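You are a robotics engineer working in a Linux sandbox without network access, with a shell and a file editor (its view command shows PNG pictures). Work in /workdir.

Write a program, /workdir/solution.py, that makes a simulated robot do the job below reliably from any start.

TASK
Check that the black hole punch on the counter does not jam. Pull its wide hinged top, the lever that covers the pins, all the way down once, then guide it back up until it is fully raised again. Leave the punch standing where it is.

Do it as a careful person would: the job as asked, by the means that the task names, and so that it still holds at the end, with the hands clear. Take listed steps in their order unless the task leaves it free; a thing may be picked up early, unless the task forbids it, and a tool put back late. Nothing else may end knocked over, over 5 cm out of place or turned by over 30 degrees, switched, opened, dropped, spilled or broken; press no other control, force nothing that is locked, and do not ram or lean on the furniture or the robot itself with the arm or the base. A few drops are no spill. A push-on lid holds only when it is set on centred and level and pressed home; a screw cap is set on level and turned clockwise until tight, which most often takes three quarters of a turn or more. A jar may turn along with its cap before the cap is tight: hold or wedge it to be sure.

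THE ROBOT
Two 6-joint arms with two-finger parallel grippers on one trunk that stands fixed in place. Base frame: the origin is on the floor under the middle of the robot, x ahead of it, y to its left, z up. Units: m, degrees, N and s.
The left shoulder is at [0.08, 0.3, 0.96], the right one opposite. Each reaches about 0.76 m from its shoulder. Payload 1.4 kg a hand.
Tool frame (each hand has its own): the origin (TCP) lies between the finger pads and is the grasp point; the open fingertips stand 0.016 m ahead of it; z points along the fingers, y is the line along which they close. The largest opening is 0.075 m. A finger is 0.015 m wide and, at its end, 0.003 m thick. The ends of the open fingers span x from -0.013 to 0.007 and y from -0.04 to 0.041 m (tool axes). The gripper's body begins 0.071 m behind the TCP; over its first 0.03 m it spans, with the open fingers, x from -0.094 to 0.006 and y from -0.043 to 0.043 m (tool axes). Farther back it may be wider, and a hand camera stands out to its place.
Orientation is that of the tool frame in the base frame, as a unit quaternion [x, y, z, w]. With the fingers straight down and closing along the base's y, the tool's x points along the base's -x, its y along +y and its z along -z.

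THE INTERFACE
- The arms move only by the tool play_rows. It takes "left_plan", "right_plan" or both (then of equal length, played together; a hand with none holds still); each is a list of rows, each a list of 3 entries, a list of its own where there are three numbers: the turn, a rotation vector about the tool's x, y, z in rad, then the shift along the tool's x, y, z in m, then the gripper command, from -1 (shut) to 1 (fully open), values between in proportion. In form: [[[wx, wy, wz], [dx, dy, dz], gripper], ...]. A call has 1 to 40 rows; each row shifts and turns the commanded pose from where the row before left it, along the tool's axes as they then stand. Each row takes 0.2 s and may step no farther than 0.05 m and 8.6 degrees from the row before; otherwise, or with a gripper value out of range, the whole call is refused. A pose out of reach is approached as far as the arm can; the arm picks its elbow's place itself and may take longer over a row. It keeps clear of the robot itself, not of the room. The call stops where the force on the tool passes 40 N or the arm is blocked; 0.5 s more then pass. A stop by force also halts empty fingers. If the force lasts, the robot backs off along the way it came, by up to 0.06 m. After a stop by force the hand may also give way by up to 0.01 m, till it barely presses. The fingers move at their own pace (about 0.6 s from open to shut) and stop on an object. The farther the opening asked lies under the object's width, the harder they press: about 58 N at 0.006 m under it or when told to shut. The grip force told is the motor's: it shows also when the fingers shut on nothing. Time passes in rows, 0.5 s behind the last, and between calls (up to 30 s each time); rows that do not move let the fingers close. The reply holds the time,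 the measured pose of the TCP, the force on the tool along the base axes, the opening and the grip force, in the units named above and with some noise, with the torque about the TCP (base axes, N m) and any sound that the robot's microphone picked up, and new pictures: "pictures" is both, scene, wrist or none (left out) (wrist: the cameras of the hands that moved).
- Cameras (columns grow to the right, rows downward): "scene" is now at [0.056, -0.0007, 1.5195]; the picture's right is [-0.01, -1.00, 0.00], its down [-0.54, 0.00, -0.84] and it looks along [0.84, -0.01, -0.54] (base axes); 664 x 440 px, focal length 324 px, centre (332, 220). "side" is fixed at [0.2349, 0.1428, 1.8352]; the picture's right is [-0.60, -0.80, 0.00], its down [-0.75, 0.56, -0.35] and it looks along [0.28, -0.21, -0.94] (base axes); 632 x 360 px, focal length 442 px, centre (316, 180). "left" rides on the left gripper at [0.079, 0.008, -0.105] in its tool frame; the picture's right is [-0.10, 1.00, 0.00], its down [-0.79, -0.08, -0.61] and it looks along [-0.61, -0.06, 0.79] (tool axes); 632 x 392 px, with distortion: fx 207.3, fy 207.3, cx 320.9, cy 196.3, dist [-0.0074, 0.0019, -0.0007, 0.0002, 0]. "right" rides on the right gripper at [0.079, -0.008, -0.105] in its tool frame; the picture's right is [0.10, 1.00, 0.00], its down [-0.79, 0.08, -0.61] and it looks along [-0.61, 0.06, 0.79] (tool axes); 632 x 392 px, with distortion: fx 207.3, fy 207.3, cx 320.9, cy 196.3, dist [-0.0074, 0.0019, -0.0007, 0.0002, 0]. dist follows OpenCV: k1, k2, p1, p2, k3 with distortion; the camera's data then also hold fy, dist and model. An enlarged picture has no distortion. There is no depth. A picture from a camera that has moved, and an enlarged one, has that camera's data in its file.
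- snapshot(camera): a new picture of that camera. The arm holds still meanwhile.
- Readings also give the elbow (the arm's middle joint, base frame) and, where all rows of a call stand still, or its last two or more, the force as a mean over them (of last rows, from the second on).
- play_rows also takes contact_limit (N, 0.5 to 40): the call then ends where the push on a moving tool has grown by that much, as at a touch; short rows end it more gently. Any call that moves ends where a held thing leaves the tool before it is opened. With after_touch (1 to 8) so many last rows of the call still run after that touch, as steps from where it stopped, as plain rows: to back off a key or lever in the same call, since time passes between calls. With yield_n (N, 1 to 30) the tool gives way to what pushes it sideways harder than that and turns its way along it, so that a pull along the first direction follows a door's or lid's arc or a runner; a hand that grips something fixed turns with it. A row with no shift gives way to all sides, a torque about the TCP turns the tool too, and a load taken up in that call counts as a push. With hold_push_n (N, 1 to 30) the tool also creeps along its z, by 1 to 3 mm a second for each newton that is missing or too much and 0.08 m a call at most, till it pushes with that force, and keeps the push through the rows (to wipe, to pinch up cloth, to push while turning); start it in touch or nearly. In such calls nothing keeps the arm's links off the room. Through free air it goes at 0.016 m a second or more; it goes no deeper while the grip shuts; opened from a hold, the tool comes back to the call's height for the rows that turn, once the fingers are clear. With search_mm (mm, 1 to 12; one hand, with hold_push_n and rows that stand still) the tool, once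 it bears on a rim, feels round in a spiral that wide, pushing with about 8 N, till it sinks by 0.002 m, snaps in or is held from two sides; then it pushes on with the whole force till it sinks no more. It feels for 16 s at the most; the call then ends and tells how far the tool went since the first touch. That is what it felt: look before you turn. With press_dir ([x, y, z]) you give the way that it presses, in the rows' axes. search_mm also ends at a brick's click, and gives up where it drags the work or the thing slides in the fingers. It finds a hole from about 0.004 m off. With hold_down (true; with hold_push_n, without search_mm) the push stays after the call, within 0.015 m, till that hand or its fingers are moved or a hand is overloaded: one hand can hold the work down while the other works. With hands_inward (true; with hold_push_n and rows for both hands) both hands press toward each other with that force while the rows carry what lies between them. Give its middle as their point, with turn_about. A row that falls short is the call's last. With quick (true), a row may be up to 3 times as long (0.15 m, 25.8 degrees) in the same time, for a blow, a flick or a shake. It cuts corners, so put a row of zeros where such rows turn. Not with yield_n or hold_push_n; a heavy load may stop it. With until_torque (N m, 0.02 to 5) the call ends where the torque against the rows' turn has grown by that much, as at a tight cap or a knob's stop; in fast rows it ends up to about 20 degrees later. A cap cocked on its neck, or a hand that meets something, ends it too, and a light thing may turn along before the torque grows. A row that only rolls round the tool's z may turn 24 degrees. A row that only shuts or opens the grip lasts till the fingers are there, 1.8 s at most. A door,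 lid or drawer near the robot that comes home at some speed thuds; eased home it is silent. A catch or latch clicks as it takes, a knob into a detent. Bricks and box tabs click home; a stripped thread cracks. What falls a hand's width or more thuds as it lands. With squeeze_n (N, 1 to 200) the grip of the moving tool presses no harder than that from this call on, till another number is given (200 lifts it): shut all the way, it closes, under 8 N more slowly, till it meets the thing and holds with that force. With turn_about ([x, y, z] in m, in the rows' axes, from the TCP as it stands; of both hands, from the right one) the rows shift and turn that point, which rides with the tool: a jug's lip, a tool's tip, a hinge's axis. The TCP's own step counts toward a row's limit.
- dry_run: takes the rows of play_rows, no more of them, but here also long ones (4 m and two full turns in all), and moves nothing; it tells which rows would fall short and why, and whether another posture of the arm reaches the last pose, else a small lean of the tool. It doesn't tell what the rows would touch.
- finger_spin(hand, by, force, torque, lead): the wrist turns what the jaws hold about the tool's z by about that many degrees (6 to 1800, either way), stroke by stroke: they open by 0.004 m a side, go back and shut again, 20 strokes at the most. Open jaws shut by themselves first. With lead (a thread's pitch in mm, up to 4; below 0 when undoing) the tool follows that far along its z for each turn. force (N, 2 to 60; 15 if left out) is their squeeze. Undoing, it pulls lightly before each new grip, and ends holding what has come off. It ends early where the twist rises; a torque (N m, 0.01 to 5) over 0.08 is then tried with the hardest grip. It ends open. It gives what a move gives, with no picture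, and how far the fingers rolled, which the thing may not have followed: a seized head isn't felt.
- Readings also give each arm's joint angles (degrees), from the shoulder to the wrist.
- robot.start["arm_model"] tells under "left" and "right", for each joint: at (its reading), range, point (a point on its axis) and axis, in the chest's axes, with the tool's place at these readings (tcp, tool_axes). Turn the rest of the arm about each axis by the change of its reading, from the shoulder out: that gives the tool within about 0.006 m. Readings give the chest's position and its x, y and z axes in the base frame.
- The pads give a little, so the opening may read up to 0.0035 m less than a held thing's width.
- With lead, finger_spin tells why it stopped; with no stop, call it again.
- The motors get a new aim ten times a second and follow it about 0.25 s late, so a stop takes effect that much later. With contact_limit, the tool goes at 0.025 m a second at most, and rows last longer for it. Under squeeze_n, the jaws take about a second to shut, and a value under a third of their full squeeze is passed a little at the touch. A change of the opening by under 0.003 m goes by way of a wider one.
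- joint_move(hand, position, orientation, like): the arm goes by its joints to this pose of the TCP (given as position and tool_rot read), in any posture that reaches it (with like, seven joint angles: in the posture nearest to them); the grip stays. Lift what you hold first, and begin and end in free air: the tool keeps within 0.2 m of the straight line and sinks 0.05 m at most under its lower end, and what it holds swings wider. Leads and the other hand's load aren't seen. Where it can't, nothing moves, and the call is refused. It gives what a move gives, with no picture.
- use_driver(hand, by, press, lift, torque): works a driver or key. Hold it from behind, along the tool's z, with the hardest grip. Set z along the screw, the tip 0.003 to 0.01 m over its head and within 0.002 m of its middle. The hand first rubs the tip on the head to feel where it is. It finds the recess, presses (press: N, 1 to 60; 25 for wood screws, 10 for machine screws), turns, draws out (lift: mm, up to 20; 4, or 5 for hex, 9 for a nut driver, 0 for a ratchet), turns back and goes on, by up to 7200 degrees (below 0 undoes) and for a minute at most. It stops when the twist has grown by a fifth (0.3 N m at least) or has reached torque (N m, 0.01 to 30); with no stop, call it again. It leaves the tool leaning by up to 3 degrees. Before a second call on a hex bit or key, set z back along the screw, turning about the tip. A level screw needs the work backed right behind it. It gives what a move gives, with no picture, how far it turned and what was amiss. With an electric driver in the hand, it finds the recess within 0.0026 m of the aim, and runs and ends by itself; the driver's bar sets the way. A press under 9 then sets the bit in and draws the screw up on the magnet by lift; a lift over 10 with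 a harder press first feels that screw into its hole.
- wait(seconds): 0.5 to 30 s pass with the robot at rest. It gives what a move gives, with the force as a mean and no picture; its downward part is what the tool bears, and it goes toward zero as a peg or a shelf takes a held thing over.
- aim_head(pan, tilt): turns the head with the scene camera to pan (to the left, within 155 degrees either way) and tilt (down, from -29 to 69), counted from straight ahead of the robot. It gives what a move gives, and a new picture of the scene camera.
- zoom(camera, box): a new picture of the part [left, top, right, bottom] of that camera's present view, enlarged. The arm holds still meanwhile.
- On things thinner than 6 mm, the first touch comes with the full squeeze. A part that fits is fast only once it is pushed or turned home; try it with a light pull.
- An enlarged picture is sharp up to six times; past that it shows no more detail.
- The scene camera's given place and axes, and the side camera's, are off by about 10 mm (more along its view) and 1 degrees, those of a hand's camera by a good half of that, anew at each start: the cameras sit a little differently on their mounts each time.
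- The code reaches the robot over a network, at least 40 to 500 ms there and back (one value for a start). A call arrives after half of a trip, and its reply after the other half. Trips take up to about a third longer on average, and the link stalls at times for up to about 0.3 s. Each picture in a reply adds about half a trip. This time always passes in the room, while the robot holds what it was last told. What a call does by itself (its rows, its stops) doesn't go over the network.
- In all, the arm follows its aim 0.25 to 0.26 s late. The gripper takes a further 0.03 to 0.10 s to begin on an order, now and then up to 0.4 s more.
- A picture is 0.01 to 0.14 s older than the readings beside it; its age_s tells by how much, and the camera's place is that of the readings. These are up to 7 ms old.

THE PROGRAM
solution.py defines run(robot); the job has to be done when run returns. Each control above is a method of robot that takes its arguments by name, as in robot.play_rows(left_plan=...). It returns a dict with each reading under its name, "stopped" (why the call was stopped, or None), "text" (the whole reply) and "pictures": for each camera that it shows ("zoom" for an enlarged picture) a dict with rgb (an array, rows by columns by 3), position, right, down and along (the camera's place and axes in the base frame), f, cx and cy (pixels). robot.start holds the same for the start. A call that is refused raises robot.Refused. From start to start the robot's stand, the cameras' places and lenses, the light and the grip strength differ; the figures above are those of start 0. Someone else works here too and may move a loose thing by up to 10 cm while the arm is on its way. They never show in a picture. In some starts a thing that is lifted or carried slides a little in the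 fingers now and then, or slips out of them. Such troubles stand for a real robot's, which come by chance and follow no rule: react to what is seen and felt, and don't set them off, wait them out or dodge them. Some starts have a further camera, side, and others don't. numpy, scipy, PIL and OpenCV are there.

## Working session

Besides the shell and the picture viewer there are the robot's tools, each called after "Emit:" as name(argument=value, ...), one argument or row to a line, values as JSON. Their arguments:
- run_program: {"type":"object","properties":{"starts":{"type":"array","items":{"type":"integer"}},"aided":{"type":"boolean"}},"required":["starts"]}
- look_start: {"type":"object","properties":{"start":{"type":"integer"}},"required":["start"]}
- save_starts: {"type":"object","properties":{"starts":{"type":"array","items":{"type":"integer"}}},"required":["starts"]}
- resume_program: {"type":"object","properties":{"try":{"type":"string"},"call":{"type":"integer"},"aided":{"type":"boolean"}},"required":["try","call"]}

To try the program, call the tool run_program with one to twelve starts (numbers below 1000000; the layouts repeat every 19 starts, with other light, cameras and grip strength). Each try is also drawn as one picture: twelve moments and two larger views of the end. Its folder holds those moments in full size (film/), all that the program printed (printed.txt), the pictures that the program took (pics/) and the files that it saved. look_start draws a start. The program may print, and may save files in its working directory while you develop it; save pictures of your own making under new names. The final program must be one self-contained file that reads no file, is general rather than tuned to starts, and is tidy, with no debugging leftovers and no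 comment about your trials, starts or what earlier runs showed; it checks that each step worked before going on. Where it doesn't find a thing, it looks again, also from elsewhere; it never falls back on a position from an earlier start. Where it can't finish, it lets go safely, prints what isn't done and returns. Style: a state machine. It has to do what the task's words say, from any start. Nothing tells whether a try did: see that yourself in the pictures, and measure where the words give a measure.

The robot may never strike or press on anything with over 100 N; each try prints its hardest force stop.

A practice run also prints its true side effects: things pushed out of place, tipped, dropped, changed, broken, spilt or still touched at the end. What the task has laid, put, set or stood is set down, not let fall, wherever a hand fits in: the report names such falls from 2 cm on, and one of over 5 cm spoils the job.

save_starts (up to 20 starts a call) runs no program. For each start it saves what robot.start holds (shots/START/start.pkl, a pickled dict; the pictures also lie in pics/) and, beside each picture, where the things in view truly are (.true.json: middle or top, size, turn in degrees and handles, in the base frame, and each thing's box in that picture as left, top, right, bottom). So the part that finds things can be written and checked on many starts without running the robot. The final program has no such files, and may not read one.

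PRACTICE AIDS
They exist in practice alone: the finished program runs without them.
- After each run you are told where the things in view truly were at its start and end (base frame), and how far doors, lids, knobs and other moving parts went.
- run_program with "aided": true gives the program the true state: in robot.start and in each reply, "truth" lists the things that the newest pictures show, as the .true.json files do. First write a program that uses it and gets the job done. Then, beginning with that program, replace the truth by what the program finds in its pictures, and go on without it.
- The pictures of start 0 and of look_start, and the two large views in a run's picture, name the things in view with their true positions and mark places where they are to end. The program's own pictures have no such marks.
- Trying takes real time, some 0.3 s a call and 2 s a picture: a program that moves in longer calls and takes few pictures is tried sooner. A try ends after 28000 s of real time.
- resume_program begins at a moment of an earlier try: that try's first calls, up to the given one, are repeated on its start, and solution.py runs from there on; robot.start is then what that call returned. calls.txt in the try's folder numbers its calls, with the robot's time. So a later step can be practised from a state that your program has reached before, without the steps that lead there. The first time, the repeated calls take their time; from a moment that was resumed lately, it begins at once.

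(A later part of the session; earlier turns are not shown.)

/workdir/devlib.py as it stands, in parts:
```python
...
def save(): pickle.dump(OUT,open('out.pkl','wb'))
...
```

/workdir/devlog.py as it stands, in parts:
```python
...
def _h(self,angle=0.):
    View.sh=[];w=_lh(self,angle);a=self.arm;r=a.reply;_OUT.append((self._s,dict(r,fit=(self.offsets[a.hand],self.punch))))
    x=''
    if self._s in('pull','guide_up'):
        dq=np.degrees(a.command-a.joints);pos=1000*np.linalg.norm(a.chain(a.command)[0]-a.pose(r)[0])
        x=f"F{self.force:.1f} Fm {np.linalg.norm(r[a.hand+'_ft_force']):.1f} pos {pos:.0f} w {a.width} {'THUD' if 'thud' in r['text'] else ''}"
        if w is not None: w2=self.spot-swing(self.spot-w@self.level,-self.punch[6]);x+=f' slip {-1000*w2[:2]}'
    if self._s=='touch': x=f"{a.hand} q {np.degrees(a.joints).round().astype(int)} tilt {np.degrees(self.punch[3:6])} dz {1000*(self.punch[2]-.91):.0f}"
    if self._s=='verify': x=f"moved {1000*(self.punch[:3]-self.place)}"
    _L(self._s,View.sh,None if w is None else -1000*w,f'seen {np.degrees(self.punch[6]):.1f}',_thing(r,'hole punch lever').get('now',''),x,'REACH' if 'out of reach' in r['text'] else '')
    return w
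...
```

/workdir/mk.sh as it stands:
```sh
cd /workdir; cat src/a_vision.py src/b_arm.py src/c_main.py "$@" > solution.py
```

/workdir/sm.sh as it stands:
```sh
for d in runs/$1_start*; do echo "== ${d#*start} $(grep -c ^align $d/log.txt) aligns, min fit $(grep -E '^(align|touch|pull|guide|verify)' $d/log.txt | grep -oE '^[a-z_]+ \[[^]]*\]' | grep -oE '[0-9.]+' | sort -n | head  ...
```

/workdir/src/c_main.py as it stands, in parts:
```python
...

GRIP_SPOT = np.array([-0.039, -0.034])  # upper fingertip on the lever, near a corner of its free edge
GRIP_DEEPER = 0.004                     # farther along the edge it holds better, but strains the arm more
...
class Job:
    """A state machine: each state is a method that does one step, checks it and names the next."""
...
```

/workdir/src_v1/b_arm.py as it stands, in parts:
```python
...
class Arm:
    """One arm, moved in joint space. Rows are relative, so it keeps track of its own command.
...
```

Emit:
run_program(
  starts=[1,1008,10,13,16,1020,1023],
  aided=true,
)

```text
start 1: the program ran to its end; ended at 55 s after 18 calls; force stops 0; side effects: none; picture: runs/030_start1/film.png
truly, at the start (base frame, m): hole punch lever middle [0.72, 0.02, 0.968], turned to -0.0 degrees (shut 0.0, open 16.0); kitchen scale tare button middle [0.672, -0.275, 0.929], slid to -0.0 (shut 0.0, open 0.002); marker pen middle [0.698, 0.38, 0.919], turned -20.0 degrees; button middle [0.698, -0.5, 0.912], turned 0.0 degrees; kitchen scale middle [0.758, -0.22, 0.919], turned -90.0 degrees; hole punch middle [0.72, 0.03, 0.929], turned 0.0 degrees; wire handle middle [0.82, 0.228, 0.935], turned to 0.0 degrees (shut 0.0, open 155.0); clip jaw middle [0.834, 0.246, 0.935], turned to -0.0 degrees (shut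 0.0, open 38.0)
truly, at the end (base frame, m): hole punch lever middle [0.725, 0.025, 0.968], turned to -0.0 degrees (shut 0.0, open 16.0); kitchen scale tare button middle [0.672, -0.275, 0.929], slid to -0.0 (shut 0.0, open 0.002); marker pen middle [0.698, 0.38, 0.919], turned -20.0 degrees; kitchen scale middle [0.758, -0.22, 0.919], turned -90.0 degrees; button middle [0.698, -0.5, 0.912], turned 0.0 degrees; hole punch middle [0.725, 0.036, 0.929], turned -4.0 degrees; wire handle middle [0.82, 0.228, 0.935], turned to 0.0 degrees (shut 0.0, open 155.0); clip jaw middle [0.834, 0.246, 0.935], turned to -0.0 degrees (shut 0.0, open 38.0)
truly, parts that move: hole punch lever turns from 0 (shut) to 16 (open) degrees: -0 at the start, -0 to 16 on the way, -0 at the end; kitchen scale tare button slides from 0 (shut) to 2 (open) mm: -0 at the start, -0 to -0 on the way, -0 at the end; wire handle turns from 0 (shut) to 155 (open) degrees: 0 at the start, 0 to 0 on the way, 0 at the end; clip jaw turns from 0 (shut) to 38 (open) degrees: -0 at the start, -0 to -0 on the way, -0 at the end; wire handle turns from 0 (shut) to 155 (open) degrees: 0 at the start, 0 to 0 on the way, 0 at the end; wire handle turns from 0 (shut) to 155 (open) degrees: 0 at the start, 0 to 0 on the way, 0 at the end
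The lever went all the way down and is fully raised again: the punch does not jam.

start 1008: the program ran to its end; ended at 54 s after 18 calls; force stops 0; side effects: none; picture: runs/030_start1008/film.png
truly, at the start (base frame, m): hole punch lever middle [0.72, 0.02, 0.968], turned to -0.0 degrees (shut 0.0, open 16.0); kitchen scale tare button middle [0.672, -0.275, 0.929], slid to -0.0 (shut 0.0, open 0.002); marker pen middle [0.698, 0.38, 0.919], turned -20.0 degrees; button middle [0.698, -0.5, 0.912], turned 0.0 degrees; kitchen scale middle [0.758, -0.22, 0.919], turned -90.0 degrees; hole punch middle [0.72, 0.03, 0.929], turned 0.0 degrees; wire handle middle [0.82, 0.228, 0.935], turned to 0.0 degrees (shut 0.0, open 155.0); clip jaw middle [0.834, 0.246, 0.935], turned to -0.0 degrees (shut 0.0, open 38.0)
truly, at the end (base frame, m): hole punch lever middle [0.723, 0.021, 0.968], turned to -0.0 degrees (shut 0.0, open 16.0); kitchen scale tare button middle [0.672, -0.275, 0.929], slid to -0.0 (shut 0.0, open 0.002); marker pen middle [0.698, 0.38, 0.919], turned -20.0 degrees; button middle [0.698, -0.5, 0.912], turned 0.0 degrees; kitchen scale middle [0.758, -0.22, 0.919], turned -90.0 degrees; hole punch middle [0.723, 0.031, 0.929], turned -1.0 degrees; wire handle middle [0.82, 0.228, 0.935], turned to 0.0 degrees (shut 0.0, open 155.0); clip jaw middle [0.834, 0.246, 0.935], turned to -0.0 degrees (shut 0.0, open 38.0)
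truly, parts that move: hole punch lever turns from 0 (shut) to 16 (open) degrees: -0 at the start, -0 to 16 on the way, -0 at the end; kitchen scale tare button slides from 0 (shut) to 2 (open) mm: -0 at the start, -0 to -0 on the way, -0 at the end; wire handle turns from 0 (shut) to 155 (open) degrees: 0 at the start, 0 to 0 on the way, 0 at the end; clip jaw turns from 0 (shut) to 38 (open) degrees: -0 at the start, -0 to -0 on the way, -0 at the end; wire handle turns from 0 (shut) to 155 (open) degrees: 0 at the start, 0 to 0 on the way, 0 at the end; wire handle turns from 0 (shut) to 155 (open) degrees: 0 at the start, 0 to 0 on the way, 0 at the end
The lever went all the way down and is fully raised again: the punch does not jam.

start 10: the program ran to its end; ended at 44 s after 16 calls; force stops 0; side effects: none; picture: runs/030_start10/film.png
truly, at the start (base frame, m): hole punch lever middle [0.72, 0.02, 0.968], turned to -0.0 degrees (shut 0.0, open 16.0); kitchen scale tare button middle [0.672, -0.275, 0.929], slid to -0.0 (shut 0.0, open 0.002); marker pen middle [0.698, 0.38, 0.919], turned -20.0 degrees; button middle [0.698, -0.5, 0.912], turned 0.0 degrees; kitchen scale middle [0.758, -0.22, 0.919], turned -90.0 degrees; hole punch middle [0.72, 0.03, 0.929], turned 0.0 degrees; wire handle middle [0.82, 0.228, 0.935], turned to 0.0 degrees (shut 0.0, open 155.0); clip jaw middle [0.834, 0.246, 0.935], turned to -0.0 degrees (shut 0.0, open 38.0)
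truly, at the end (base frame, m): hole punch lever middle [0.736, 0.032, 0.968], turned to -0.0 degrees (shut 0.0, open 16.0); kitchen scale tare button middle [0.672, -0.275, 0.929], slid to -0.0 (shut 0.0, open 0.002); marker pen middle [0.698, 0.38, 0.919], turned -20.0 degrees; button middle [0.698, -0.5, 0.912], turned 0.0 degrees; kitchen scale middle [0.758, -0.22, 0.919], turned -90.0 degrees; hole punch middle [0.738, 0.042, 0.929], turned -11.0 degrees; wire handle middle [0.82, 0.228, 0.935], turned to 0.0 degrees (shut 0.0, open 155.0); clip jaw middle [0.834, 0.246, 0.935], turned to -0.0 degrees (shut 0.0, open 38.0)
truly, parts that move: hole punch lever turns from 0 (shut) to 16 (open) degrees: -0 at the start, -0 to 1.9 on the way, -0 at the end; kitchen scale tare button slides from 0 (shut) to 2 (open) mm: -0 at the start, -0 to -0 on the way, -0 at the end; wire handle turns from 0 (shut) to 155 (open) degrees: 0 at the start, 0 to 0 on the way, 0 at the end; clip jaw turns from 0 (shut) to 38 (open) degrees: -0 at the start, -0 to -0 on the way, -0 at the end; wire handle turns from 0 (shut) to 155 (open) degrees: 0 at the start, 0 to 0 on the way, 0 at the end; wire handle turns from 0 (shut) to 155 (open) degrees: 0 at the start, 0 to 0 on the way, 0 at the end
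Not finished: the punch has not stayed in its place.

start 13: the program ran to its end; ended at 52 s after 16 calls; force stops 0; side effects: none; picture: runs/030_start13/film.png
truly, at the start (base frame, m): hole punch lever middle [0.72, 0.02, 0.968], turned to -0.0 degrees (shut 0.0, open 16.0); marker pen middle [0.698, 0.38, 0.919], turned -20.0 degrees; button middle [0.698, -0.5, 0.912], turned 0.0 degrees; kitchen scale middle [0.758, -0.22, 0.919], turned -90.0 degrees; hole punch middle [0.72, 0.03, 0.929], turned 0.0 degrees; wire handle middle [0.82, 0.228, 0.935], turned to 0.0 degrees (shut 0.0, open 155.0); clip jaw middle [0.834, 0.246, 0.935], turned to -0.0 degrees (shut 0.0, open 38.0)
truly, at the end (base frame, m): hole punch lever middle [0.723, 0.022, 0.968], turned to -0.0 degrees (shut 0.0, open 16.0); kitchen scale tare button middle [0.672, -0.275, 0.929], slid to -0.0 (shut 0.0, open 0.002); marker pen middle [0.698, 0.38, 0.919], turned -20.0 degrees; button middle [0.698, -0.5, 0.912], turned 0.0 degrees; kitchen scale middle [0.758, -0.22, 0.919], turned -90.0 degrees; hole punch middle [0.724, 0.033, 0.929], turned -2.0 degrees; wire handle middle [0.82, 0.228, 0.935], turned to 0.0 degrees (shut 0.0, open 155.0); clip jaw middle [0.834, 0.246, 0.935], turned to -0.0 degrees (shut 0.0, open 38.0)
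truly, parts that move: hole punch lever turns from 0 (shut) to 16 (open) degrees: -0 at the start, -0 to 15.6 on the way, -0 at the end; wire handle turns from 0 (shut) to 155 (open) degrees: 0 at the start, 0 to 0 on the way, 0 at the end; clip jaw turns from 0 (shut) to 38 (open) degrees: -0 at the start, -0 to -0 on the way, -0 at the end; wire handle turns from 0 (shut) to 155 (open) degrees: 0 at the start, 0 to 0 on the way, 0 at the end; wire handle turns from 0 (shut) to 155 (open) degrees: 0 at the start, 0 to 0 on the way, 0 at the end; kitchen scale tare button slides from 0 (shut) to 2 (open) mm: -0 at the start, -0 to -0 on the way, -0 at the end
The lever went all the way down and is fully raised again: the punch does not jam.

start 16: the program ran to its end; ended at 52 s after 16 calls; force stops 0; side effects: none; picture: runs/030_start16/film.png
truly, at the start (base frame, m): hole punch lever middle [0.72, 0.02, 0.968], turned to -0.0 degrees (shut 0.0, open 16.0); kitchen scale tare button middle [0.672, -0.275, 0.929], slid to -0.0 (shut 0.0, open 0.002); marker pen middle [0.698, 0.38, 0.919], turned -20.0 degrees; button middle [0.698, -0.5, 0.912], turned 0.0 degrees; kitchen scale middle [0.758, -0.22, 0.919], turned -90.0 degrees; hole punch middle [0.72, 0.03, 0.929], turned 0.0 degrees; clip jaw middle [0.834, 0.246, 0.935], turned to -0.0 degrees (shut 0.0, open 38.0)
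truly, at the end (base frame, m): hole punch lever middle [0.724, 0.023, 0.968], turned to -0.0 degrees (shut 0.0, open 16.0); kitchen scale tare button middle [0.672, -0.275, 0.929], slid to -0.0 (shut 0.0, open 0.002); marker pen middle [0.698, 0.38, 0.919], turned -20.0 degrees; button middle [0.698, -0.5, 0.912], turned 0.0 degrees; kitchen scale middle [0.758, -0.22, 0.919], turned -90.0 degrees; hole punch middle [0.724, 0.034, 0.929], turned -3.0 degrees; wire handle middle [0.82, 0.228, 0.935], turned to 0.0 degrees (shut 0.0, open 155.0); clip jaw middle [0.834, 0.246, 0.935], turned to -0.0 degrees (shut 0.0, open 38.0)
truly, parts that move: hole punch lever turns from 0 (shut) to 16 (open) degrees: -0 at the start, -0 to 14.7 on the way, -0 at the end; kitchen scale tare button slides from 0 (shut) to 2 (open) mm: -0 at the start, -0 to -0 on the way, -0 at the end; clip jaw turns from 0 (shut) to 38 (open) degrees: -0 at the start, -0 to -0 on the way, -0 at the end; wire handle turns from 0 (shut) to 155 (open) degrees: 0 at the start, 0 to 0 on the way, 0 at the end; wire handle turns from 0 (shut) to 155 (open) degrees: 0 at the start, 0 to 0 on the way, 0 at the end; wire handle turns from 0 (shut) to 155 (open) degrees: 0 at the start, 0 to 0 on the way, 0 at the end
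The lever went all the way down and is fully raised again: the punch does not jam.

start 1020: the program ran to its end; ended at 47 s after 15 calls; force stops 0; side effects: none; picture: runs/030_start1020/film.png
truly, at the start (base frame, m): hole punch lever middle [0.72, 0.02, 0.968], turned to -0.0 degrees (shut 0.0, open 16.0); kitchen scale tare button middle [0.672, -0.275, 0.929], slid to -0.0 (shut 0.0, open 0.002); marker pen middle [0.698, 0.38, 0.919], turned -20.0 degrees; button middle [0.698, -0.5, 0.912], turned 0.0 degrees; kitchen scale middle [0.758, -0.22, 0.919], turned -90.0 degrees; hole punch middle [0.72, 0.03, 0.929], turned 0.0 degrees; wire handle middle [0.82, 0.228, 0.935], turned to 0.0 degrees (shut 0.0, open 155.0); clip jaw middle [0.834, 0.246, 0.935], turned to -0.0 degrees (shut 0.0, open 38.0)
truly, at the end (base frame, m): hole punch lever middle [0.722, 0.021, 0.968], turned to -0.0 degrees (shut 0.0, open 16.0); kitchen scale tare button middle [0.672, -0.275, 0.929], slid to -0.0 (shut 0.0, open 0.002); marker pen middle [0.698, 0.38, 0.919], turned -20.0 degrees; button middle [0.698, -0.5, 0.912], turned 0.0 degrees; kitchen scale middle [0.758, -0.22, 0.919], turned -90.0 degrees; hole punch middle [0.722, 0.032, 0.929], turned -1.0 degrees; wire handle middle [0.82, 0.228, 0.935], turned to 0.0 degrees (shut 0.0, open 155.0); clip jaw middle [0.834, 0.246, 0.935], turned to -0.0 degrees (shut 0.0, open 38.0)
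truly, parts that move: hole punch lever turns from 0 (shut) to 16 (open) degrees: -0 at the start, -0 to 16 on the way, -0 at the end; kitchen scale tare button slides from 0 (shut) to 2 (open) mm: -0 at the start, -0 to -0 on the way, -0 at the end; wire handle turns from 0 (shut) to 155 (open) degrees: 0 at the start, 0 to 0 on the way, 0 at the end; clip jaw turns from 0 (shut) to 38 (open) degrees: -0 at the start, -0 to -0 on the way, -0 at the end; wire handle turns from 0 (shut) to 155 (open) degrees: 0 at the start, 0 to 0 on the way, 0 at the end; wire handle turns from 0 (shut) to 155 (open) degrees: 0 at the start, 0 to 0 on the way, 0 at the end
The lever went all the way down and is fully raised again: the punch does not jam.

start 1023: the program ran to its end; ended at 48 s after 16 calls; force stops 0; side effects: none; picture: runs/030_start1023/film.png
truly, at the start (base frame, m): hole punch lever middle [0.72, 0.02, 0.968], turned to -0.0 degrees (shut 0.0, open 16.0); kitchen scale tare button middle [0.672, -0.275, 0.929], slid to -0.0 (shut 0.0, open 0.002); marker pen middle [0.698, 0.38, 0.919], turned -20.0 degrees; button middle [0.698, -0.5, 0.912], turned 0.0 degrees; kitchen scale middle [0.758, -0.22, 0.919], turned -90.0 degrees; hole punch middle [0.72, 0.03, 0.929], turned 0.0 degrees; wire handle middle [0.82, 0.228, 0.935], turned to 0.0 degrees (shut 0.0, open 155.0); clip jaw middle [0.834, 0.246, 0.935], turned to -0.0 degrees (shut 0.0, open 38.0)
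truly, at the end (base frame, m): hole punch lever middle [0.724, 0.024, 0.968], turned to -0.0 degrees (shut 0.0, open 16.0); kitchen scale tare button middle [0.672, -0.275, 0.929], slid to -0.0 (shut 0.0, open 0.002); marker pen middle [0.698, 0.38, 0.919], turned -20.0 degrees; button middle [0.698, -0.5, 0.912], turned 0.0 degrees; kitchen scale middle [0.758, -0.22, 0.919], turned -90.0 degrees; hole punch middle [0.725, 0.034, 0.929], turned -3.0 degrees; wire handle middle [0.82, 0.228, 0.935], turned to 0.0 degrees (shut 0.0, open 155.0); clip jaw middle [0.834, 0.246, 0.935], turned to -0.0 degrees (shut 0.0, open 38.0)
truly, parts that move: hole punch lever turns from 0 (shut) to 16 (open) degrees: -0 at the start, -0 to 14.9 on the way, -0 at the end; kitchen scale tare button slides from 0 (shut) to 2 (open) mm: -0 at the start, -0 to -0 on the way, -0 at the end; wire handle turns from 0 (shut) to 155 (open) degrees: 0 at the start, 0 to 0 on the way, 0 at the end; clip jaw turns from 0 (shut) to 38 (open) degrees: -0 at the start, -0 to -0 on the way, -0 at the end; wire handle turns from 0 (shut) to 155 (open) degrees: 0 at the start, 0 to 0 on the way, 0 at the end; wire handle turns from 0 (shut) to 155 (open) degrees: 0 at the start, 0 to 0 on the way, 0 at the end
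The lever went all the way down and is fully raised again: the punch does not jam.
```

```bash
cd /workdir && bash sm.sh 030
```

```text
== 1 3 aligns, min fit 0.94, zoom 1.0
x -35.0 touch [-3.1 1. 6.2] seen -0.3 -0.0  tilt [0.4 -4.7 0.8] dz 19  touch [0.1 2.5 5.8] seen -0.3 -0.0  tilt [0.3 -4.7 0.9] dz 19  grip w 0.0209 pull seen 15.4 16.0 F12.2 Fm 13.7 pos 109 w 0.0238 THUD slip [-0.7 3.1]  guide_up seen 3.8 3.9 F6.0 Fm 6.4 pos 63 w 0.0194 slip [-5.3 5.5]  guide_up seen -0.1 -0.0  w 0.023 slip [-2.4 -0. ] 
== 10 3 aligns, min fit 0.9, zoom 0.99
x -39.0 touch [0.4 0.5 5.1] seen -0.3 -0.0  tilt [-0.5 3.5 -0.8] dz -17  grip w 0.0179 !! pull Stopped stopped in row 20 (right hand): the arm was blocked; the commanded pose is now t !! verify Unfinished the punch has not stayed in its place
== 1008 3 aligns, min fit 0.96, zoom 1.0
x -35.0 touch [-1.4 4.6 5. ] seen -0.2 0.0  tilt [0.9 -4.1 0.7] dz 20  touch [0.9 0. 3.7] seen 1.2 1.1  tilt [0.7 -4.1 0.2] dz 20  grip w 0.0197 pull seen 15.6 16.0 F12.2 Fm 13.8 pos 108 w 0.0197 THUD slip [-5.1 0.9]  guide_up seen 7.1 6.9 F6.0 Fm 9.2 pos 58 w 0.0174 slip [-6.5 2.7]  guide_up seen 0.7 -0.0  w 0.0209 slip [-5.3 -1.3] 
== 1020 2 aligns, min fit 0.74, zoom 1.0
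x -39.0 touch [-1.1 -1.2 5.9] seen -0.2 -0.0  tilt [1.1 2.2 -3. ] dz -17  grip w 0.0168 pull seen 17.4 16.0 F10.2 Fm 16.6 pos 85 w 0.018 THUD slip [-2.2 0.4]  guide_up seen 5.6 5.6 F6.0 Fm 6.1 pos 55 w 0.016 slip [-4.7 3.8]  guide_up seen -0.2 -0.0  w 0.0198 slip [-3.9 3. ] 
== 1023 3 aligns, min fit 0.92, zoom 1.0
x -38.8 touch [0.3 0.3 4.5] seen -0.3 -0.0  tilt [-1.8 3.8 1.8] dz -13  grip w 0.018 pull seen 15.9 14.9 F10.0 Fm 12.2 pos 87 w 0.0209 THUD slip [2.7 1.4]  guide_up seen 4.9 4.9 F6.0 Fm 6.8 pos 59 w 0.0179 slip [-0.9 6. ]  guide_up seen -0.2 -0.0  w 0.0211 slip [-2. -0.7] 
== 13 3 aligns, min fit 0.96, zoom 1.0
x -39.0 touch [2.2 -1.4 5.2] seen 0.1 0.1  tilt [0.2 2.3 -3. ] dz -17  grip w 0.0179 pull seen 15.2 15.6 F9.8 Fm 13.1 pos 84 w 0.0205 THUD slip [-0.5 2.2]  guide_up seen 4.3 4.3 F6.0 Fm 6.7 pos 59 w 0.0179 slip [-2.3 6.6]  guide_up seen -0.2 -0.0  w 0.021 slip [-4.1 1.2] 
== 16 3 aligns, min fit 0.92, zoom 1.0
x -39.0 touch [0.2 -0.1 4.2] seen -0.2 -0.0  tilt [-1.5 4.1 2.3] dz -13  grip w 0.018 pull seen 15.9 14.7 F9.9 Fm 9.6 pos 85 w 0.0205 THUD slip [2. 0.5]  guide_up seen 3.8 3.6 F6.0 Fm 7.5 pos 59 w 0.018 slip [-1.2 5. ]  guide_up seen -0.1 -0.0  w 0.021 slip [-2.1 -0.7] 
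```

```bash
cd /workdir && cat runs/030_start10/calls.txt | xargs; python - <<'E'
import numpy as np,cv2,glob,json,pickle
from PIL import Image
ims=[]
for f in sorted(glob.glob('/workdir/runs/030_start10/pics/*_right.png'))[-4:]:
    a=np.array(Image.open(f).convert('RGB')); im=(255*(a/255.)**0.6).astype(np.uint8)[0:300,150:500].copy()
    cv2.putText(im,f[-13:],(5,20),0,0.6,(255,255,0),2); ims.append(im)
    print(f[-13:],json.load(open(f[:-3]+'json')).get('position'))
Image.fromarray(np.hstack(ims)).save('/workdir/my/z.png')
E
```

```text
1 2.8 s aim_head 2 3.0 s zoom 3 7.0 s play_rows 4 7.8 s joint_move 5 13.9 s play_rows 6 16.2 s play_rows 7 18.6 s play_rows 8 20.9 s play_rows 9 22.2 s play_rows 10 24.8 s play_rows 11 30.1 s play_rows 12 31.6 s play_rows 13 34.2 s play_rows 14 35.5 s play_rows 15 38.1 s play_rows 16 44.2 s play_rows
009_right.png [0.5662, 0.0267, 1.0341]
013_right.png [0.5926, 0.0448, 1.064]
016_right.png [0.5578, 0.0256, 1.0621]
019_right.png [0.5412, 0.0152, 1.0961]
```

View /workdir/my/z.png

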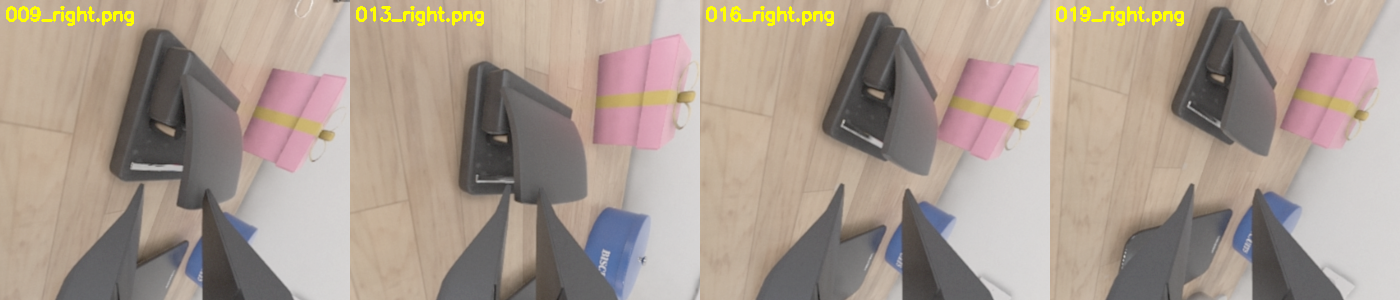

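```bash
cd /workdir && ls -t *.py my | head -60 | xargs; grep -l "blocked" runs/*/printed.txt runs/*/log.txt 2>/dev/null | xargs -n1 dirname | xargs -n1 basename | xargs
```

```text
solution.py show2.py devlog.py tik.py exp5.py var.py exp4.py exp3.py exp2.py tv2.py tv.py fshape.py shape.py exp.py devlib.py exp_press.py post.py show.py kin.py my: z.png shape.pkl crops.png scenes.png
004_start0 005_start0 006_start0 007_start19 007_start57 008_start0 009_start1 009_start2 009_start3 010_start3 012_start1 014_start1 014_start10 014_start4 014_start7 019_start1 019_start10 019_start2 020_start10 020_start4 021_start10 023_start10 023_start16 024_start10 024_start16 030_start10
```

```bash
cd /workdir && for r in 023_start10 023_start16 024_start10 024_start16 021_start10; do echo "== $r"; cat runs/$r/log.txt 2>/dev/null | tail -12 | sed -E 's/ +/ /g; s/\[ /[/g' | cut -c1-230; done; sed -n 1,60p exp5.py
```

```text
== 023_start10
 3.3:75/41 3.2:83/48 F8.4 [-0.2 3.6 3.8 3.4 2.3 -0.1] the held thing left the tool;
{'j7': 100} sh 0.96 0.94 w 0.0179 on [1.7 0.4 5.4] lev 1.8 at [0.733, 0.039, 0.929]
 7.9:75/35 10.1:80/41 11.1:87/44 F9.1 [-0.3 4.5 2. 5.3 1.8 -0.5] the arm was blocked; the comm
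left tilt [5.2 -1. -3.7] dz 8
{'j7': 100} sh 0.95 0.95 w 0.0 on [6.2 2. 8.1] lev 0.8 at [0.739, 0.041, 0.929]
 3.5:84/48 3.2:94/55 3.2:102/62 4.4:110/65 F9.8 [0.2 4.6 2.3 9.5 -0.1 -1.6] the arm was blocked (hand on s
{'j7': 100, 'sq': 18} sh 0.95 0.94 w 0.0 on [3.4 1.4 8. ] lev -0.0 at [0.739, 0.042, 0.929]
 2.6:82/43 3.0:90/52 3.0:100/60 F9.1 [0.3 4.2 2.4 8.2 -0.4 -1.4] the arm was blocked (hand on s
{'j7': 113} sh 0.98 0.96 w 0.0 on [6.6 6.2 6.1] lev -0.0 at [0.739, 0.042, 0.929]
 2.4:81/46 2.0:90/52 2.1:99/55 F9.1 [0.5 4.5 1.7 8.4 -0.4 -1.5] the arm was blocked (hand on s
{'j7': 80} sh 0.99 0.91 w 0.0 on [2.5 -7.4 5.5] lev 0.2 at [0.739, 0.042, 0.929]
 6.2:90/51 7.2:99/61 F8.4 [-1.4 4. 2. 7.7 4.4 -1.5] the arm was blocked (hand on s
== 023_start16
{'j7': 100} sh 0.96 0.98 w 0.0 on [-13.8 -5. 2.9] lev -0.0 at [0.743, 0.041, 0.929]
 -0.0:80/59 -0.0:87/66 -0.0:93/66 -0.0:100/71 F15.4 [-0.5 2.9 6.8 3.6 2.4 -1. ] 
 sh 0.48 seen [2.4 4.2 1.9 19.8] on [-22.2 -21. -37.3] 0.0
left tilt [6.6 -3.9 0.7] dz 14
{'j7': 100} sh 0.97 0.93 w 0.0 on [4.2 4.4 5. ] lev -0.0 at [0.744, 0.041, 0.929]
 2.6:86/51 2.0:94/62 F8.4 [0.8 3.4 3.3 6.9 -0.5 -1.3] the arm was blocked (hand on s
{'j7': 100, 'sq': 18} sh 0.97 0.92 w 0.0 on [7.3 5.2 5.3] lev 0.5 at [0.744, 0.041, 0.929]
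 2.4:86/50 2.6:96/54 2.4:104/63 F9.1 [0.6 4.3 2.3 8.8 -0.4 -1.3] the arm was blocked (hand on s
{'j7': 113} sh 1.00 0.98 w 0.0 on [10.5 8.2 5.2] lev -0.0 at [0.744, 0.041, 0.929]
 1.4:84/46 1.6:94/53 -0.0:96/57 F9.1 [1.5 4.1 2. 7.4 -2.6 -1.4] the arm was blocked (hand on s
{'j7': 80} sh 0.98 0.98 w 0.0 on [-2.3 -5.3 6.3] lev -0.0 at [0.743, 0.039, 0.929]
 6.0:92/59 8.9:99/68 F8.4 [-1.1 3.2 3.5 7.3 4. -1.4] the arm was blocked (hand on s
== 024_start10
{'roll': 24, 'sq': 4} sh 0.94 0.95 w 0.0173 on [0.3 0.2 4.1] lev 1.9 at [0.722, 0.031, 0.929]
 11.0:78/35 12.9:83/35 13.9:89/42 15.6:93/41 F11.2 [0.1 5.3 1.7 5.7 2.3 0.4] the arm was blocked; the comm
{'roll': 12, 'spot': (-0.041, -0.042)} sh 0.95 0.94 w 0.016 on [0.2 0. 3.3] lev 1.0 at [0.725, 0.033, 0.929]
 12.0:77/31 12.3:84/45 13.5:90/41 14.8:95/43 F11.2 [-0.1 5.4 2. 5.4 2.3 -0.1] the arm was blocked; the comm
left tilt [3.2 -0.9 -6.5] dz 1
{'roll': 12} sh 0.95 0.97 w 0.0208 on [-4.3 -2. 5.2] lev 4.2 at [0.733, 0.037, 0.929]
 11.3:71/41 12.7:78/43 F8.4 [-0.1 3.6 2.1 5.6 -1.6 0.1] the held thing left the tool; 
{'roll': 0, 'j7': 80} sh 0.90 0.87 w 0.0195 on [-3.5 0.6 5.4] lev 1.4 at [0.734, 0.039, 0.929]
 12.9:85/47 14.0:92/49 15.1:99/53 14.5:106/58 F11.2 [-0. 5. 3.2 6.6 -3. 1. ] the arm was blocked; the comma
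{'roll': 24, 'sq': 4} sh 0.88 0.93 w 0.0006 on [-14.1 10.6 4.7] lev -0.0 at [0.745, 0.035, 0.929]
 F7.0 0 
 sh 0.93 seen [4.8 -0.4 -7.7 2.3] on [-14. 10.2 4.5] 0.0006
== 024_start16
{'roll': 12, 'spot': (-0.041, -0.042)} sh 0.94 0.92 w 0.0155 on [0.8 -0.7 3.1] lev 1.5 at [0.733, 0.037, 0.929]
 10.0:77/40 10.2:85/54 12.6:89/47 12.7:97/53 F10.5 [-0.1 4.6 3.1 5.7 2.1 -0.3] the arm was blocked; the comm
left tilt [4.4 -4.3 0.7] dz 18
{'roll': 12} sh 0.80 0.76 w 0.0165 on [-8.2 1.3 5. ] lev 1.8 at [0.74, 0.04, 0.929]
 14.3:86/43 15.0:93/47 14.9:101/50 16.0:107/58 F10.5 [0. 5.2 3.1 6.7 -1.6 0.3] 
 sh 0.99 seen [3.7 -4.1 -0.6 17. ] on [-11.5 -1. 5.4] 0.0125
stop on return
{'roll': 0, 'j7': 80} sh 0.71 0.59 w 0.0 on [-17.5 -9.2 -45.3] lev -0.0 at [0.744, 0.041, 0.929]
 F7.0 0 
 sh 0.24 seen [9.3 -0. 9.2 13.5] on [-18.1 -13.8 -30.5] 0.0
{'roll': 24, 'sq': 4} sh 0.63 0.62 w 0.0208 on [-1.7 -0.4 -1.9] lev 2.0 at [0.746, 0.041, 0.929]
 F7.0 0 the force on the tool passed i
== 021_start10
{'w': 0.04, 'tip': [0, 0.02, 0.016], 'e': 40, 'j6': 90, 'j7': 90, 'spot': (-0.041, -0.038), 'lim': 0.9, 'mu': 1.0, 'Fs': [(5,), (9,), (16, 13), (2,)], 'sq': 3, 'r': 0.7}
touch s0.94 lev -0.0 seen -0.3 on [-1.9 0.8 4.5] h 4.8 dq [-0.2 1.7 -0.1 2.3 0.2 -0.2] [0.72, 0.03] 0.04
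[21. 56.6 40.7 36.3 90.1 89.8] tilt [-0.7 3.5 -1. ] dz -17.12591552929965
close s0.95 lev 0.9 seen 0.6 on [-2.6 2.9 4.1] h 5.0 dq [-0.2 1. 1.5 2.1 0.6 -0.2] [0.72, 0.03] 0.016
 F [0.8 0.2 -2.6] 4.2 
F(5,) s0.90 lev 4.0 seen 3.7 on [-2.5 3.6 3.4] h 4.5 dq [-0.1 2.5 1.1 2.7 1.3 -0. ] [0.72, 0.03] 0.016
 F [2.9 1.2 -5. ] 4.4 
F(9,) s0.96 lev 9.8 seen 9.6 on [-1.6 4.3 2.2] h 3.4 dq [-0.4 4.3 2.1 4.2 2. -0.4] [0.72, 0.03] 0.0163
 F [5.4 2.3 -8.8] 5.8 
F(16, 13) s0.90 lev -0.0 seen -0.2 on [-3.1 3.2 5. ] h 6.0 dq [-0.6 7. 4.1 6.9 5.7 -1.2] [0.723, 0.031] THUD STOP 0.0157
 F [10.3 3.3 -14.6] 8.3 stopped in row 14 (right hand): the arm was blocked; the commanded pos
up s0.95 lev -0.0 seen -0.4 on [-39.2 -24.7 11.8] h 9.5 dq [-0. -2.9 2.4 -3.1 -2. -0.4] [0.723, 0.031] 0.0445
import pickle,sys
np.set_printoptions(precision=1,suppress=True,linewidth=200)
OUT=[]
def thing(r,n):
    l=[o for o in r.get('truth',[]) if o['name']==n]
    return l[0] if l else {}
def run(robot):
    so=sys.stdout;sys.stdout=open('log.txt','w')
    try:
        s=robot.start
        punch=punch_candidates(View(s['pictures']['scene']))[0][1]
        for hand,Vs in VAR:
            go(robot,hand,Vs,punch)
    finally:
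        pickle.dump(OUT,open('out.pkl','wb'));sys.stdout.close();sys.stdout=so
def go(robot,hand,Vs,punch):
    global TIP,ELBOW,J6,J7
    s=robot.start;a=Arm(robot,hand)
    off=finger_offset(View(s['pictures'][hand]),*a.pose,s[hand+'_width'])
    a.grip=.04/.0375-1
    def pin():
        p,R=a.chain(a.command)[:2];a.reply=robot.joint_move(hand=hand,position=p.tolist(),orientation=Rotation.from_matrix(R).as_quat().tolist())
    up=np.radians([0,-8,102,46,90,30 if hand=='right' else -30]);a.glide(up,14);pin()
    st=[punch.copy()]
    def look(tag,first=False,free=False):
        r=a.reply;OUT.append((tag,r));v=View(r['pictures'][hand]);p,R=a.pose;v.origin=v.origin-R@off
        v.hidden=cv2.dilate(v.silhouette([x@R.T+p for x in finger_shape(r[hand+'_width'])]),np.ones((7,7),np.uint8))
        v.hidden[int(v.pixels(p+R@[.006,0,-.05])[1]):]=1
        g=st[0].copy();g[6]=free or 0
        m,g=v.match(punch_shape,g,*((70,(.8,.9,1,1.1,1.2)) if first else (20,(.95,1,1.05))))
        sh,st[0]=v.fit(punch_shape,g,[.02,.02,.02,.06,.06,.06,.1 if free is not False else 1e-3],10)
        r['fit']=(off,st[0]);r['sh']=sh
        return (a.tip-st[0][:3])@attitude(st[0])
    def cmd(F,tip,r):
        q=a.posture(tip);_,_,P,A=a.chain(q);J=np.cross(A,tip-P)
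        u=np.cross(A[1],[0,0,1]);return q+J@(F*(r*u-[0,0,1]))/STIFFNESS
    for k,V0 in enumerate(Vs):
        V=dict(e=33,j6=90,j7=90,roll=0,spot=(-.040,-.039),sq=8,r=.6);V.update(V0)
        sg=1;m=1 if hand=='right' else -1;TIP=np.array([0,.02*sg,.016]);ELBOW,J6,J7=np.radians([V['e'],V['j6'],m*V['j7']])
        Y=attitude(np.r_[st[0][:4],0,0]);spot=lever_top(*np.array(V['spot']))
        aim=st[0][:3]+Y@spot+[-.02,0,.07]
        a.glide(a.posture(aim),24 if k==0 else 8,pictures='wrist');tip=look('over',True)
        for h in (.03,.015,.015):
            aim=aim+Y@(spot+[0,0,h]-tip)*(1 if h>.02 else .8)
            a.glide(a.posture(aim),6,pictures='wrist');tip=look('near')
        sh=a.reply['sh'];h=a.tip_at(a.joints)+Y@(spot-tip)
        if k==0: print(hand,'tilt',np.degrees(st[0][3:6]),'dz',round(1000*(st[0][2]-.91)))
        a.glide(cmd(2,h,0),6);h[2]=a.tip_at(a.joints)[2]
        TIP=np.array([0,.01*sg,.016]);a.grip=.026/.0375-1
        a.glide(cmd(2.5,h,0),3,rest=0)
        a.grip=-1;a.glide(a.command,1,rest=5,squeeze_n=V['sq'],pictures='wrist');w=a.reply[hand+'_width'];TIP=np.array([0,sg*w/2,.016])
        tip=look(f'grip{hand[0]}{k}',free=.01)
        print(V0,f'sh {sh:.2f} {a.reply["sh"]:.2f} w {w} on',1000*(swing(tip,-st[0][6])-spot),'lev',thing(a.reply,'hole punch lever').get('now'),'at',thing(a.reply,'hole punch').get('centre'))
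        base=a.tip_at(a.joints);n=0;seq=[]
        r=a.reply
        if r['stopped']: a.command=a.joints
        for F in np.arange(7,16,.7):
            if r['stopped'] or w<.005: dq=0;break
            J7=np.radians(m*(V['j7']+V['roll']*np.clip((F-2)/8,0,1)))
            r=a.glide(cmd(F,base+Y@(swing(spot,np.clip((F-2)/8,0,1)*FULL_STROKE)-spot),V['r']),2 if n else 6);n+=1
```

```bash
cd /workdir && cat > hook1.py <<'E'

_fo=Arm.follow
def _fo2(self,postures,**o):
    if self.squeezing and len(postures)>16 and o.get('pictures'):
        n=len(postures)-16
        postures=postures[:16]+[q+np.radians([0,1.2,-1.6,0,0,0])*(i+1)/n for i,q in enumerate(postures[16:])]
    return _fo(self,postures,**o)
Arm.follow=_fo2
_sf=Job.steady_force
Job.steady_force=lambda self:_sf(self)+(0.6 if self._s=='pull' else 0)
E
sed -i 's/GRIP_SPOT = np.array(\[-0.039, -0.034\])/GRIP_SPOT = np.array([-0.039, -0.035])/' src/c_main.py
python - <<'E'
p='/workdir/devlog.py';s=open(p).read()
s=s.replace("Fm {np.linalg.norm(r[a.hand+'_ft_force']):.1f} pos {pos:.0f} w","Fm {np.linalg.norm(r[a.hand+'_ft_force']):.1f} ex {pos-4*np.linalg.norm(r[a.hand+'_ft_force']):.0f} pos {pos:.0f} w")
open(p,'w').write(s)
E
sed -i 's/s\/F0.0 Fm\.\*pos/s\/F[06].0 Fm.*pos/' sm.sh; bash mk.sh devlog.py hook1.py
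```

```text
(no output)
```

Emit:
run_program(
  starts=[10,13,16,1017,1023],
  aided=true,
)

```text
start 10: the program ran to its end; ended at 52 s after 18 calls; force stops 0; side effects: none; picture: runs/031_start10/film.png
truly, at the start (base frame, m): hole punch lever middle [0.72, 0.02, 0.968], turned to -0.0 degrees (shut 0.0, open 16.0); kitchen scale tare button middle [0.672, -0.275, 0.929], slid to -0.0 (shut 0.0, open 0.002); marker pen middle [0.698, 0.38, 0.919], turned -20.0 degrees; button middle [0.698, -0.5, 0.912], turned 0.0 degrees; kitchen scale middle [0.758, -0.22, 0.919], turned -90.0 degrees; hole punch middle [0.72, 0.03, 0.929], turned 0.0 degrees; wire handle middle [0.82, 0.228, 0.935], turned to 0.0 degrees (shut 0.0, open 155.0); clip jaw middle [0.834, 0.246, 0.935], turned to -0.0 degrees (shut 0.0, open 38.0)
truly, at the end (base frame, m): hole punch lever middle [0.726, 0.026, 0.968], turned to -0.0 degrees (shut 0.0, open 16.0); kitchen scale tare button middle [0.672, -0.275, 0.929], slid to -0.0 (shut 0.0, open 0.002); marker pen middle [0.698, 0.38, 0.919], turned -20.0 degrees; button middle [0.698, -0.5, 0.912], turned 0.0 degrees; kitchen scale middle [0.758, -0.22, 0.919], turned -90.0 degrees; hole punch middle [0.727, 0.036, 0.929], turned -5.0 degrees; wire handle middle [0.82, 0.228, 0.935], turned to 0.0 degrees (shut 0.0, open 155.0); clip jaw middle [0.834, 0.246, 0.935], turned to -0.0 degrees (shut 0.0, open 38.0)
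truly, parts that move: hole punch lever turns from 0 (shut) to 16 (open) degrees: -0 at the start, -0 to 15.9 on the way, -0 at the end; kitchen scale tare button slides from 0 (shut) to 2 (open) mm: -0 at the start, -0 to -0 on the way, -0 at the end; wire handle turns from 0 (shut) to 155 (open) degrees: 0 at the start, 0 to 0 on the way, 0 at the end; clip jaw turns from 0 (shut) to 38 (open) degrees: -0 at the start, -0 to -0 on the way, -0 at the end; wire handle turns from 0 (shut) to 155 (open) degrees: 0 at the start, 0 to 0 on the way, 0 at the end; wire handle turns from 0 (shut) to 155 (open) degrees: 0 at the start, 0 to 0 on the way, 0 at the end
The lever went all the way down and is fully raised again: the punch does not jam.

start 13: the program ran to its end; ended at 52 s after 16 calls; force stops 0; side effects: none; picture: runs/031_start13/film.png
truly, at the start (base frame, m): hole punch lever middle [0.72, 0.02, 0.968], turned to -0.0 degrees (shut 0.0, open 16.0); marker pen middle [0.698, 0.38, 0.919], turned -20.0 degrees; button middle [0.698, -0.5, 0.912], turned 0.0 degrees; kitchen scale middle [0.758, -0.22, 0.919], turned -90.0 degrees; hole punch middle [0.72, 0.03, 0.929], turned 0.0 degrees; wire handle middle [0.82, 0.228, 0.935], turned to 0.0 degrees (shut 0.0, open 155.0); clip jaw middle [0.834, 0.246, 0.935], turned to -0.0 degrees (shut 0.0, open 38.0)
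truly, at the end (base frame, m): hole punch lever middle [0.724, 0.024, 0.968], turned to -0.0 degrees (shut 0.0, open 16.0); kitchen scale tare button middle [0.672, -0.275, 0.929], slid to -0.0 (shut 0.0, open 0.002); marker pen middle [0.698, 0.38, 0.919], turned -20.0 degrees; button middle [0.698, -0.5, 0.912], turned 0.0 degrees; kitchen scale middle [0.758, -0.22, 0.919], turned -90.0 degrees; hole punch middle [0.725, 0.034, 0.929], turned -3.0 degrees; wire handle middle [0.82, 0.228, 0.935], turned to 0.0 degrees (shut 0.0, open 155.0); clip jaw middle [0.834, 0.246, 0.935], turned to -0.0 degrees (shut 0.0, open 38.0)
truly, parts that move: hole punch lever turns from 0 (shut) to 16 (open) degrees: -0 at the start, -0 to 16 on the way, -0 at the end; wire handle turns from 0 (shut) to 155 (open) degrees: 0 at the start, 0 to 0 on the way, 0 at the end; clip jaw turns from 0 (shut) to 38 (open) degrees: -0 at the start, -0 to -0 on the way, -0 at the end; wire handle turns from 0 (shut) to 155 (open) degrees: 0 at the start, 0 to 0 on the way, 0 at the end; wire handle turns from 0 (shut) to 155 (open) degrees: 0 at the start, 0 to 0 on the way, 0 at the end; kitchen scale tare button slides from 0 (shut) to 2 (open) mm: -0 at the start, -0 to -0 on the way, -0 at the end
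The lever went all the way down and is fully raised again: the punch does not jam.

start 16: the program ran to its end; ended at 53 s after 16 calls; force stops 0; side effects: none; picture: runs/031_start16/film.png
truly, at the start (base frame, m): hole punch lever middle [0.72, 0.02, 0.968], turned to -0.0 degrees (shut 0.0, open 16.0); kitchen scale tare button middle [0.672, -0.275, 0.929], slid to -0.0 (shut 0.0, open 0.002); marker pen middle [0.698, 0.38, 0.919], turned -20.0 degrees; button middle [0.698, -0.5, 0.912], turned 0.0 degrees; kitchen scale middle [0.758, -0.22, 0.919], turned -90.0 degrees; hole punch middle [0.72, 0.03, 0.929], turned 0.0 degrees; clip jaw middle [0.834, 0.246, 0.935], turned to -0.0 degrees (shut 0.0, open 38.0)
truly, at the end (base frame, m): hole punch lever middle [0.723, 0.022, 0.968], turned to -0.0 degrees (shut 0.0, open 16.0); kitchen scale tare button middle [0.672, -0.275, 0.929], slid to -0.0 (shut 0.0, open 0.002); marker pen middle [0.698, 0.38, 0.919], turned -20.0 degrees; button middle [0.698, -0.5, 0.912], turned 0.0 degrees; kitchen scale middle [0.758, -0.22, 0.919], turned -90.0 degrees; hole punch middle [0.723, 0.033, 0.929], turned -2.0 degrees; wire handle middle [0.82, 0.228, 0.935], turned to 0.0 degrees (shut 0.0, open 155.0); clip jaw middle [0.834, 0.246, 0.935], turned to -0.0 degrees (shut 0.0, open 38.0)
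truly, parts that move: hole punch lever turns from 0 (shut) to 16 (open) degrees: -0 at the start, -0 to 16 on the way, -0 at the end; kitchen scale tare button slides from 0 (shut) to 2 (open) mm: -0 at the start, -0 to -0 on the way, -0 at the end; clip jaw turns from 0 (shut) to 38 (open) degrees: -0 at the start, -0 to -0 on the way, -0 at the end; wire handle turns from 0 (shut) to 155 (open) degrees: 0 at the start, 0 to 0 on the way, 0 at the end; wire handle turns from 0 (shut) to 155 (open) degrees: 0 at the start, 0 to 0 on the way, 0 at the end; wire handle turns from 0 (shut) to 155 (open) degrees: 0 at the start, 0 to 0 on the way, 0 at the end
The lever went all the way down and is fully raised again: the punch does not jam.

start 1017: the program ran to its end; ended at 60 s after 17 calls; force stops 0; side effects: none; picture: runs/031_start1017/film.png
truly, at the start (base frame, m): hole punch lever middle [0.72, 0.02, 0.968], turned to -0.0 degrees (shut 0.0, open 16.0); kitchen scale tare button middle [0.672, -0.275, 0.929], slid to -0.0 (shut 0.0, open 0.002); marker pen middle [0.698, 0.38, 0.919], turned -20.0 degrees; button middle [0.698, -0.5, 0.912], turned 0.0 degrees; kitchen scale middle [0.758, -0.22, 0.919], turned -90.0 degrees; hole punch middle [0.72, 0.03, 0.929], turned 0.0 degrees; wire handle middle [0.82, 0.228, 0.935], turned to 0.0 degrees (shut 0.0, open 155.0); clip jaw middle [0.834, 0.246, 0.935], turned to -0.0 degrees (shut 0.0, open 38.0)
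truly, at the end (base frame, m): hole punch lever middle [0.724, 0.023, 0.968], turned to -0.0 degrees (shut 0.0, open 16.0); kitchen scale tare button middle [0.672, -0.275, 0.929], slid to -0.0 (shut 0.0, open 0.002); marker pen middle [0.698, 0.38, 0.919], turned -20.0 degrees; kitchen scale middle [0.758, -0.22, 0.919], turned -90.0 degrees; button middle [0.698, -0.5, 0.912], turned 0.0 degrees; hole punch middle [0.725, 0.034, 0.929], turned -2.0 degrees; wire handle middle [0.82, 0.228, 0.935], turned to 0.0 degrees (shut 0.0, open 155.0); clip jaw middle [0.834, 0.246, 0.935], turned to -0.0 degrees (shut 0.0, open 38.0)
truly, parts that move: hole punch lever turns from 0 (shut) to 16 (open) degrees: -0 at the start, -0 to 16 on the way, -0 at the end; kitchen scale tare button slides from 0 (shut) to 2 (open) mm: -0 at the start, -0 to -0 on the way, -0 at the end; wire handle turns from 0 (shut) to 155 (open) degrees: 0 at the start, 0 to 0 on the way, 0 at the end; clip jaw turns from 0 (shut) to 38 (open) degrees: -0 at the start, -0 to -0 on the way, -0 at the end; wire handle turns from 0 (shut) to 155 (open) degrees: 0 at the start, 0 to 0 on the way, 0 at the end; wire handle turns from 0 (shut) to 155 (open) degrees: 0 at the start, 0 to 0 on the way, 0 at the end
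The lever went all the way down and is fully raised again: the punch does not jam.

start 1023: the program ran to its end; ended at 48 s after 16 calls; force stops 0; side effects: none; picture: runs/031_start1023/film.png
truly, at the start (base frame, m): hole punch lever middle [0.72, 0.02, 0.968], turned to -0.0 degrees (shut 0.0, open 16.0); kitchen scale tare button middle [0.672, -0.275, 0.929], slid to -0.0 (shut 0.0, open 0.002); marker pen middle [0.698, 0.38, 0.919], turned -20.0 degrees; button middle [0.698, -0.5, 0.912], turned 0.0 degrees; kitchen scale middle [0.758, -0.22, 0.919], turned -90.0 degrees; hole punch middle [0.72, 0.03, 0.929], turned 0.0 degrees; wire handle middle [0.82, 0.228, 0.935], turned to 0.0 degrees (shut 0.0, open 155.0); clip jaw middle [0.834, 0.246, 0.935], turned to -0.0 degrees (shut 0.0, open 38.0)
truly, at the end (base frame, m): hole punch lever middle [0.725, 0.025, 0.968], turned to -0.0 degrees (shut 0.0, open 16.0); kitchen scale tare button middle [0.672, -0.275, 0.929], slid to -0.0 (shut 0.0, open 0.002); marker pen middle [0.698, 0.38, 0.919], turned -20.0 degrees; kitchen scale middle [0.758, -0.22, 0.919], turned -90.0 degrees; button middle [0.698, -0.5, 0.912], turned 0.0 degrees; hole punch middle [0.726, 0.035, 0.929], turned -5.0 degrees; wire handle middle [0.82, 0.228, 0.935], turned to 0.0 degrees (shut 0.0, open 155.0); clip jaw middle [0.834, 0.246, 0.935], turned to -0.0 degrees (shut 0.0, open 38.0)
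truly, parts that move: hole punch lever turns from 0 (shut) to 16 (open) degrees: -0 at the start, -0 to 15.3 on the way, -0 at the end; kitchen scale tare button slides from 0 (shut) to 2 (open) mm: -0 at the start, -0 to -0 on the way, -0 at the end; wire handle turns from 0 (shut) to 155 (open) degrees: 0 at the start, 0 to 0 on the way, 0 at the end; clip jaw turns from 0 (shut) to 38 (open) degrees: -0 at the start, -0 to -0 on the way, -0 at the end; wire handle turns from 0 (shut) to 155 (open) degrees: 0 at the start, 0 to 0 on the way, 0 at the end; wire handle turns from 0 (shut) to 155 (open) degrees: 0 at the start, 0 to 0 on the way, 0 at the end
The lever went all the way down and is fully raised again: the punch does not jam.
```

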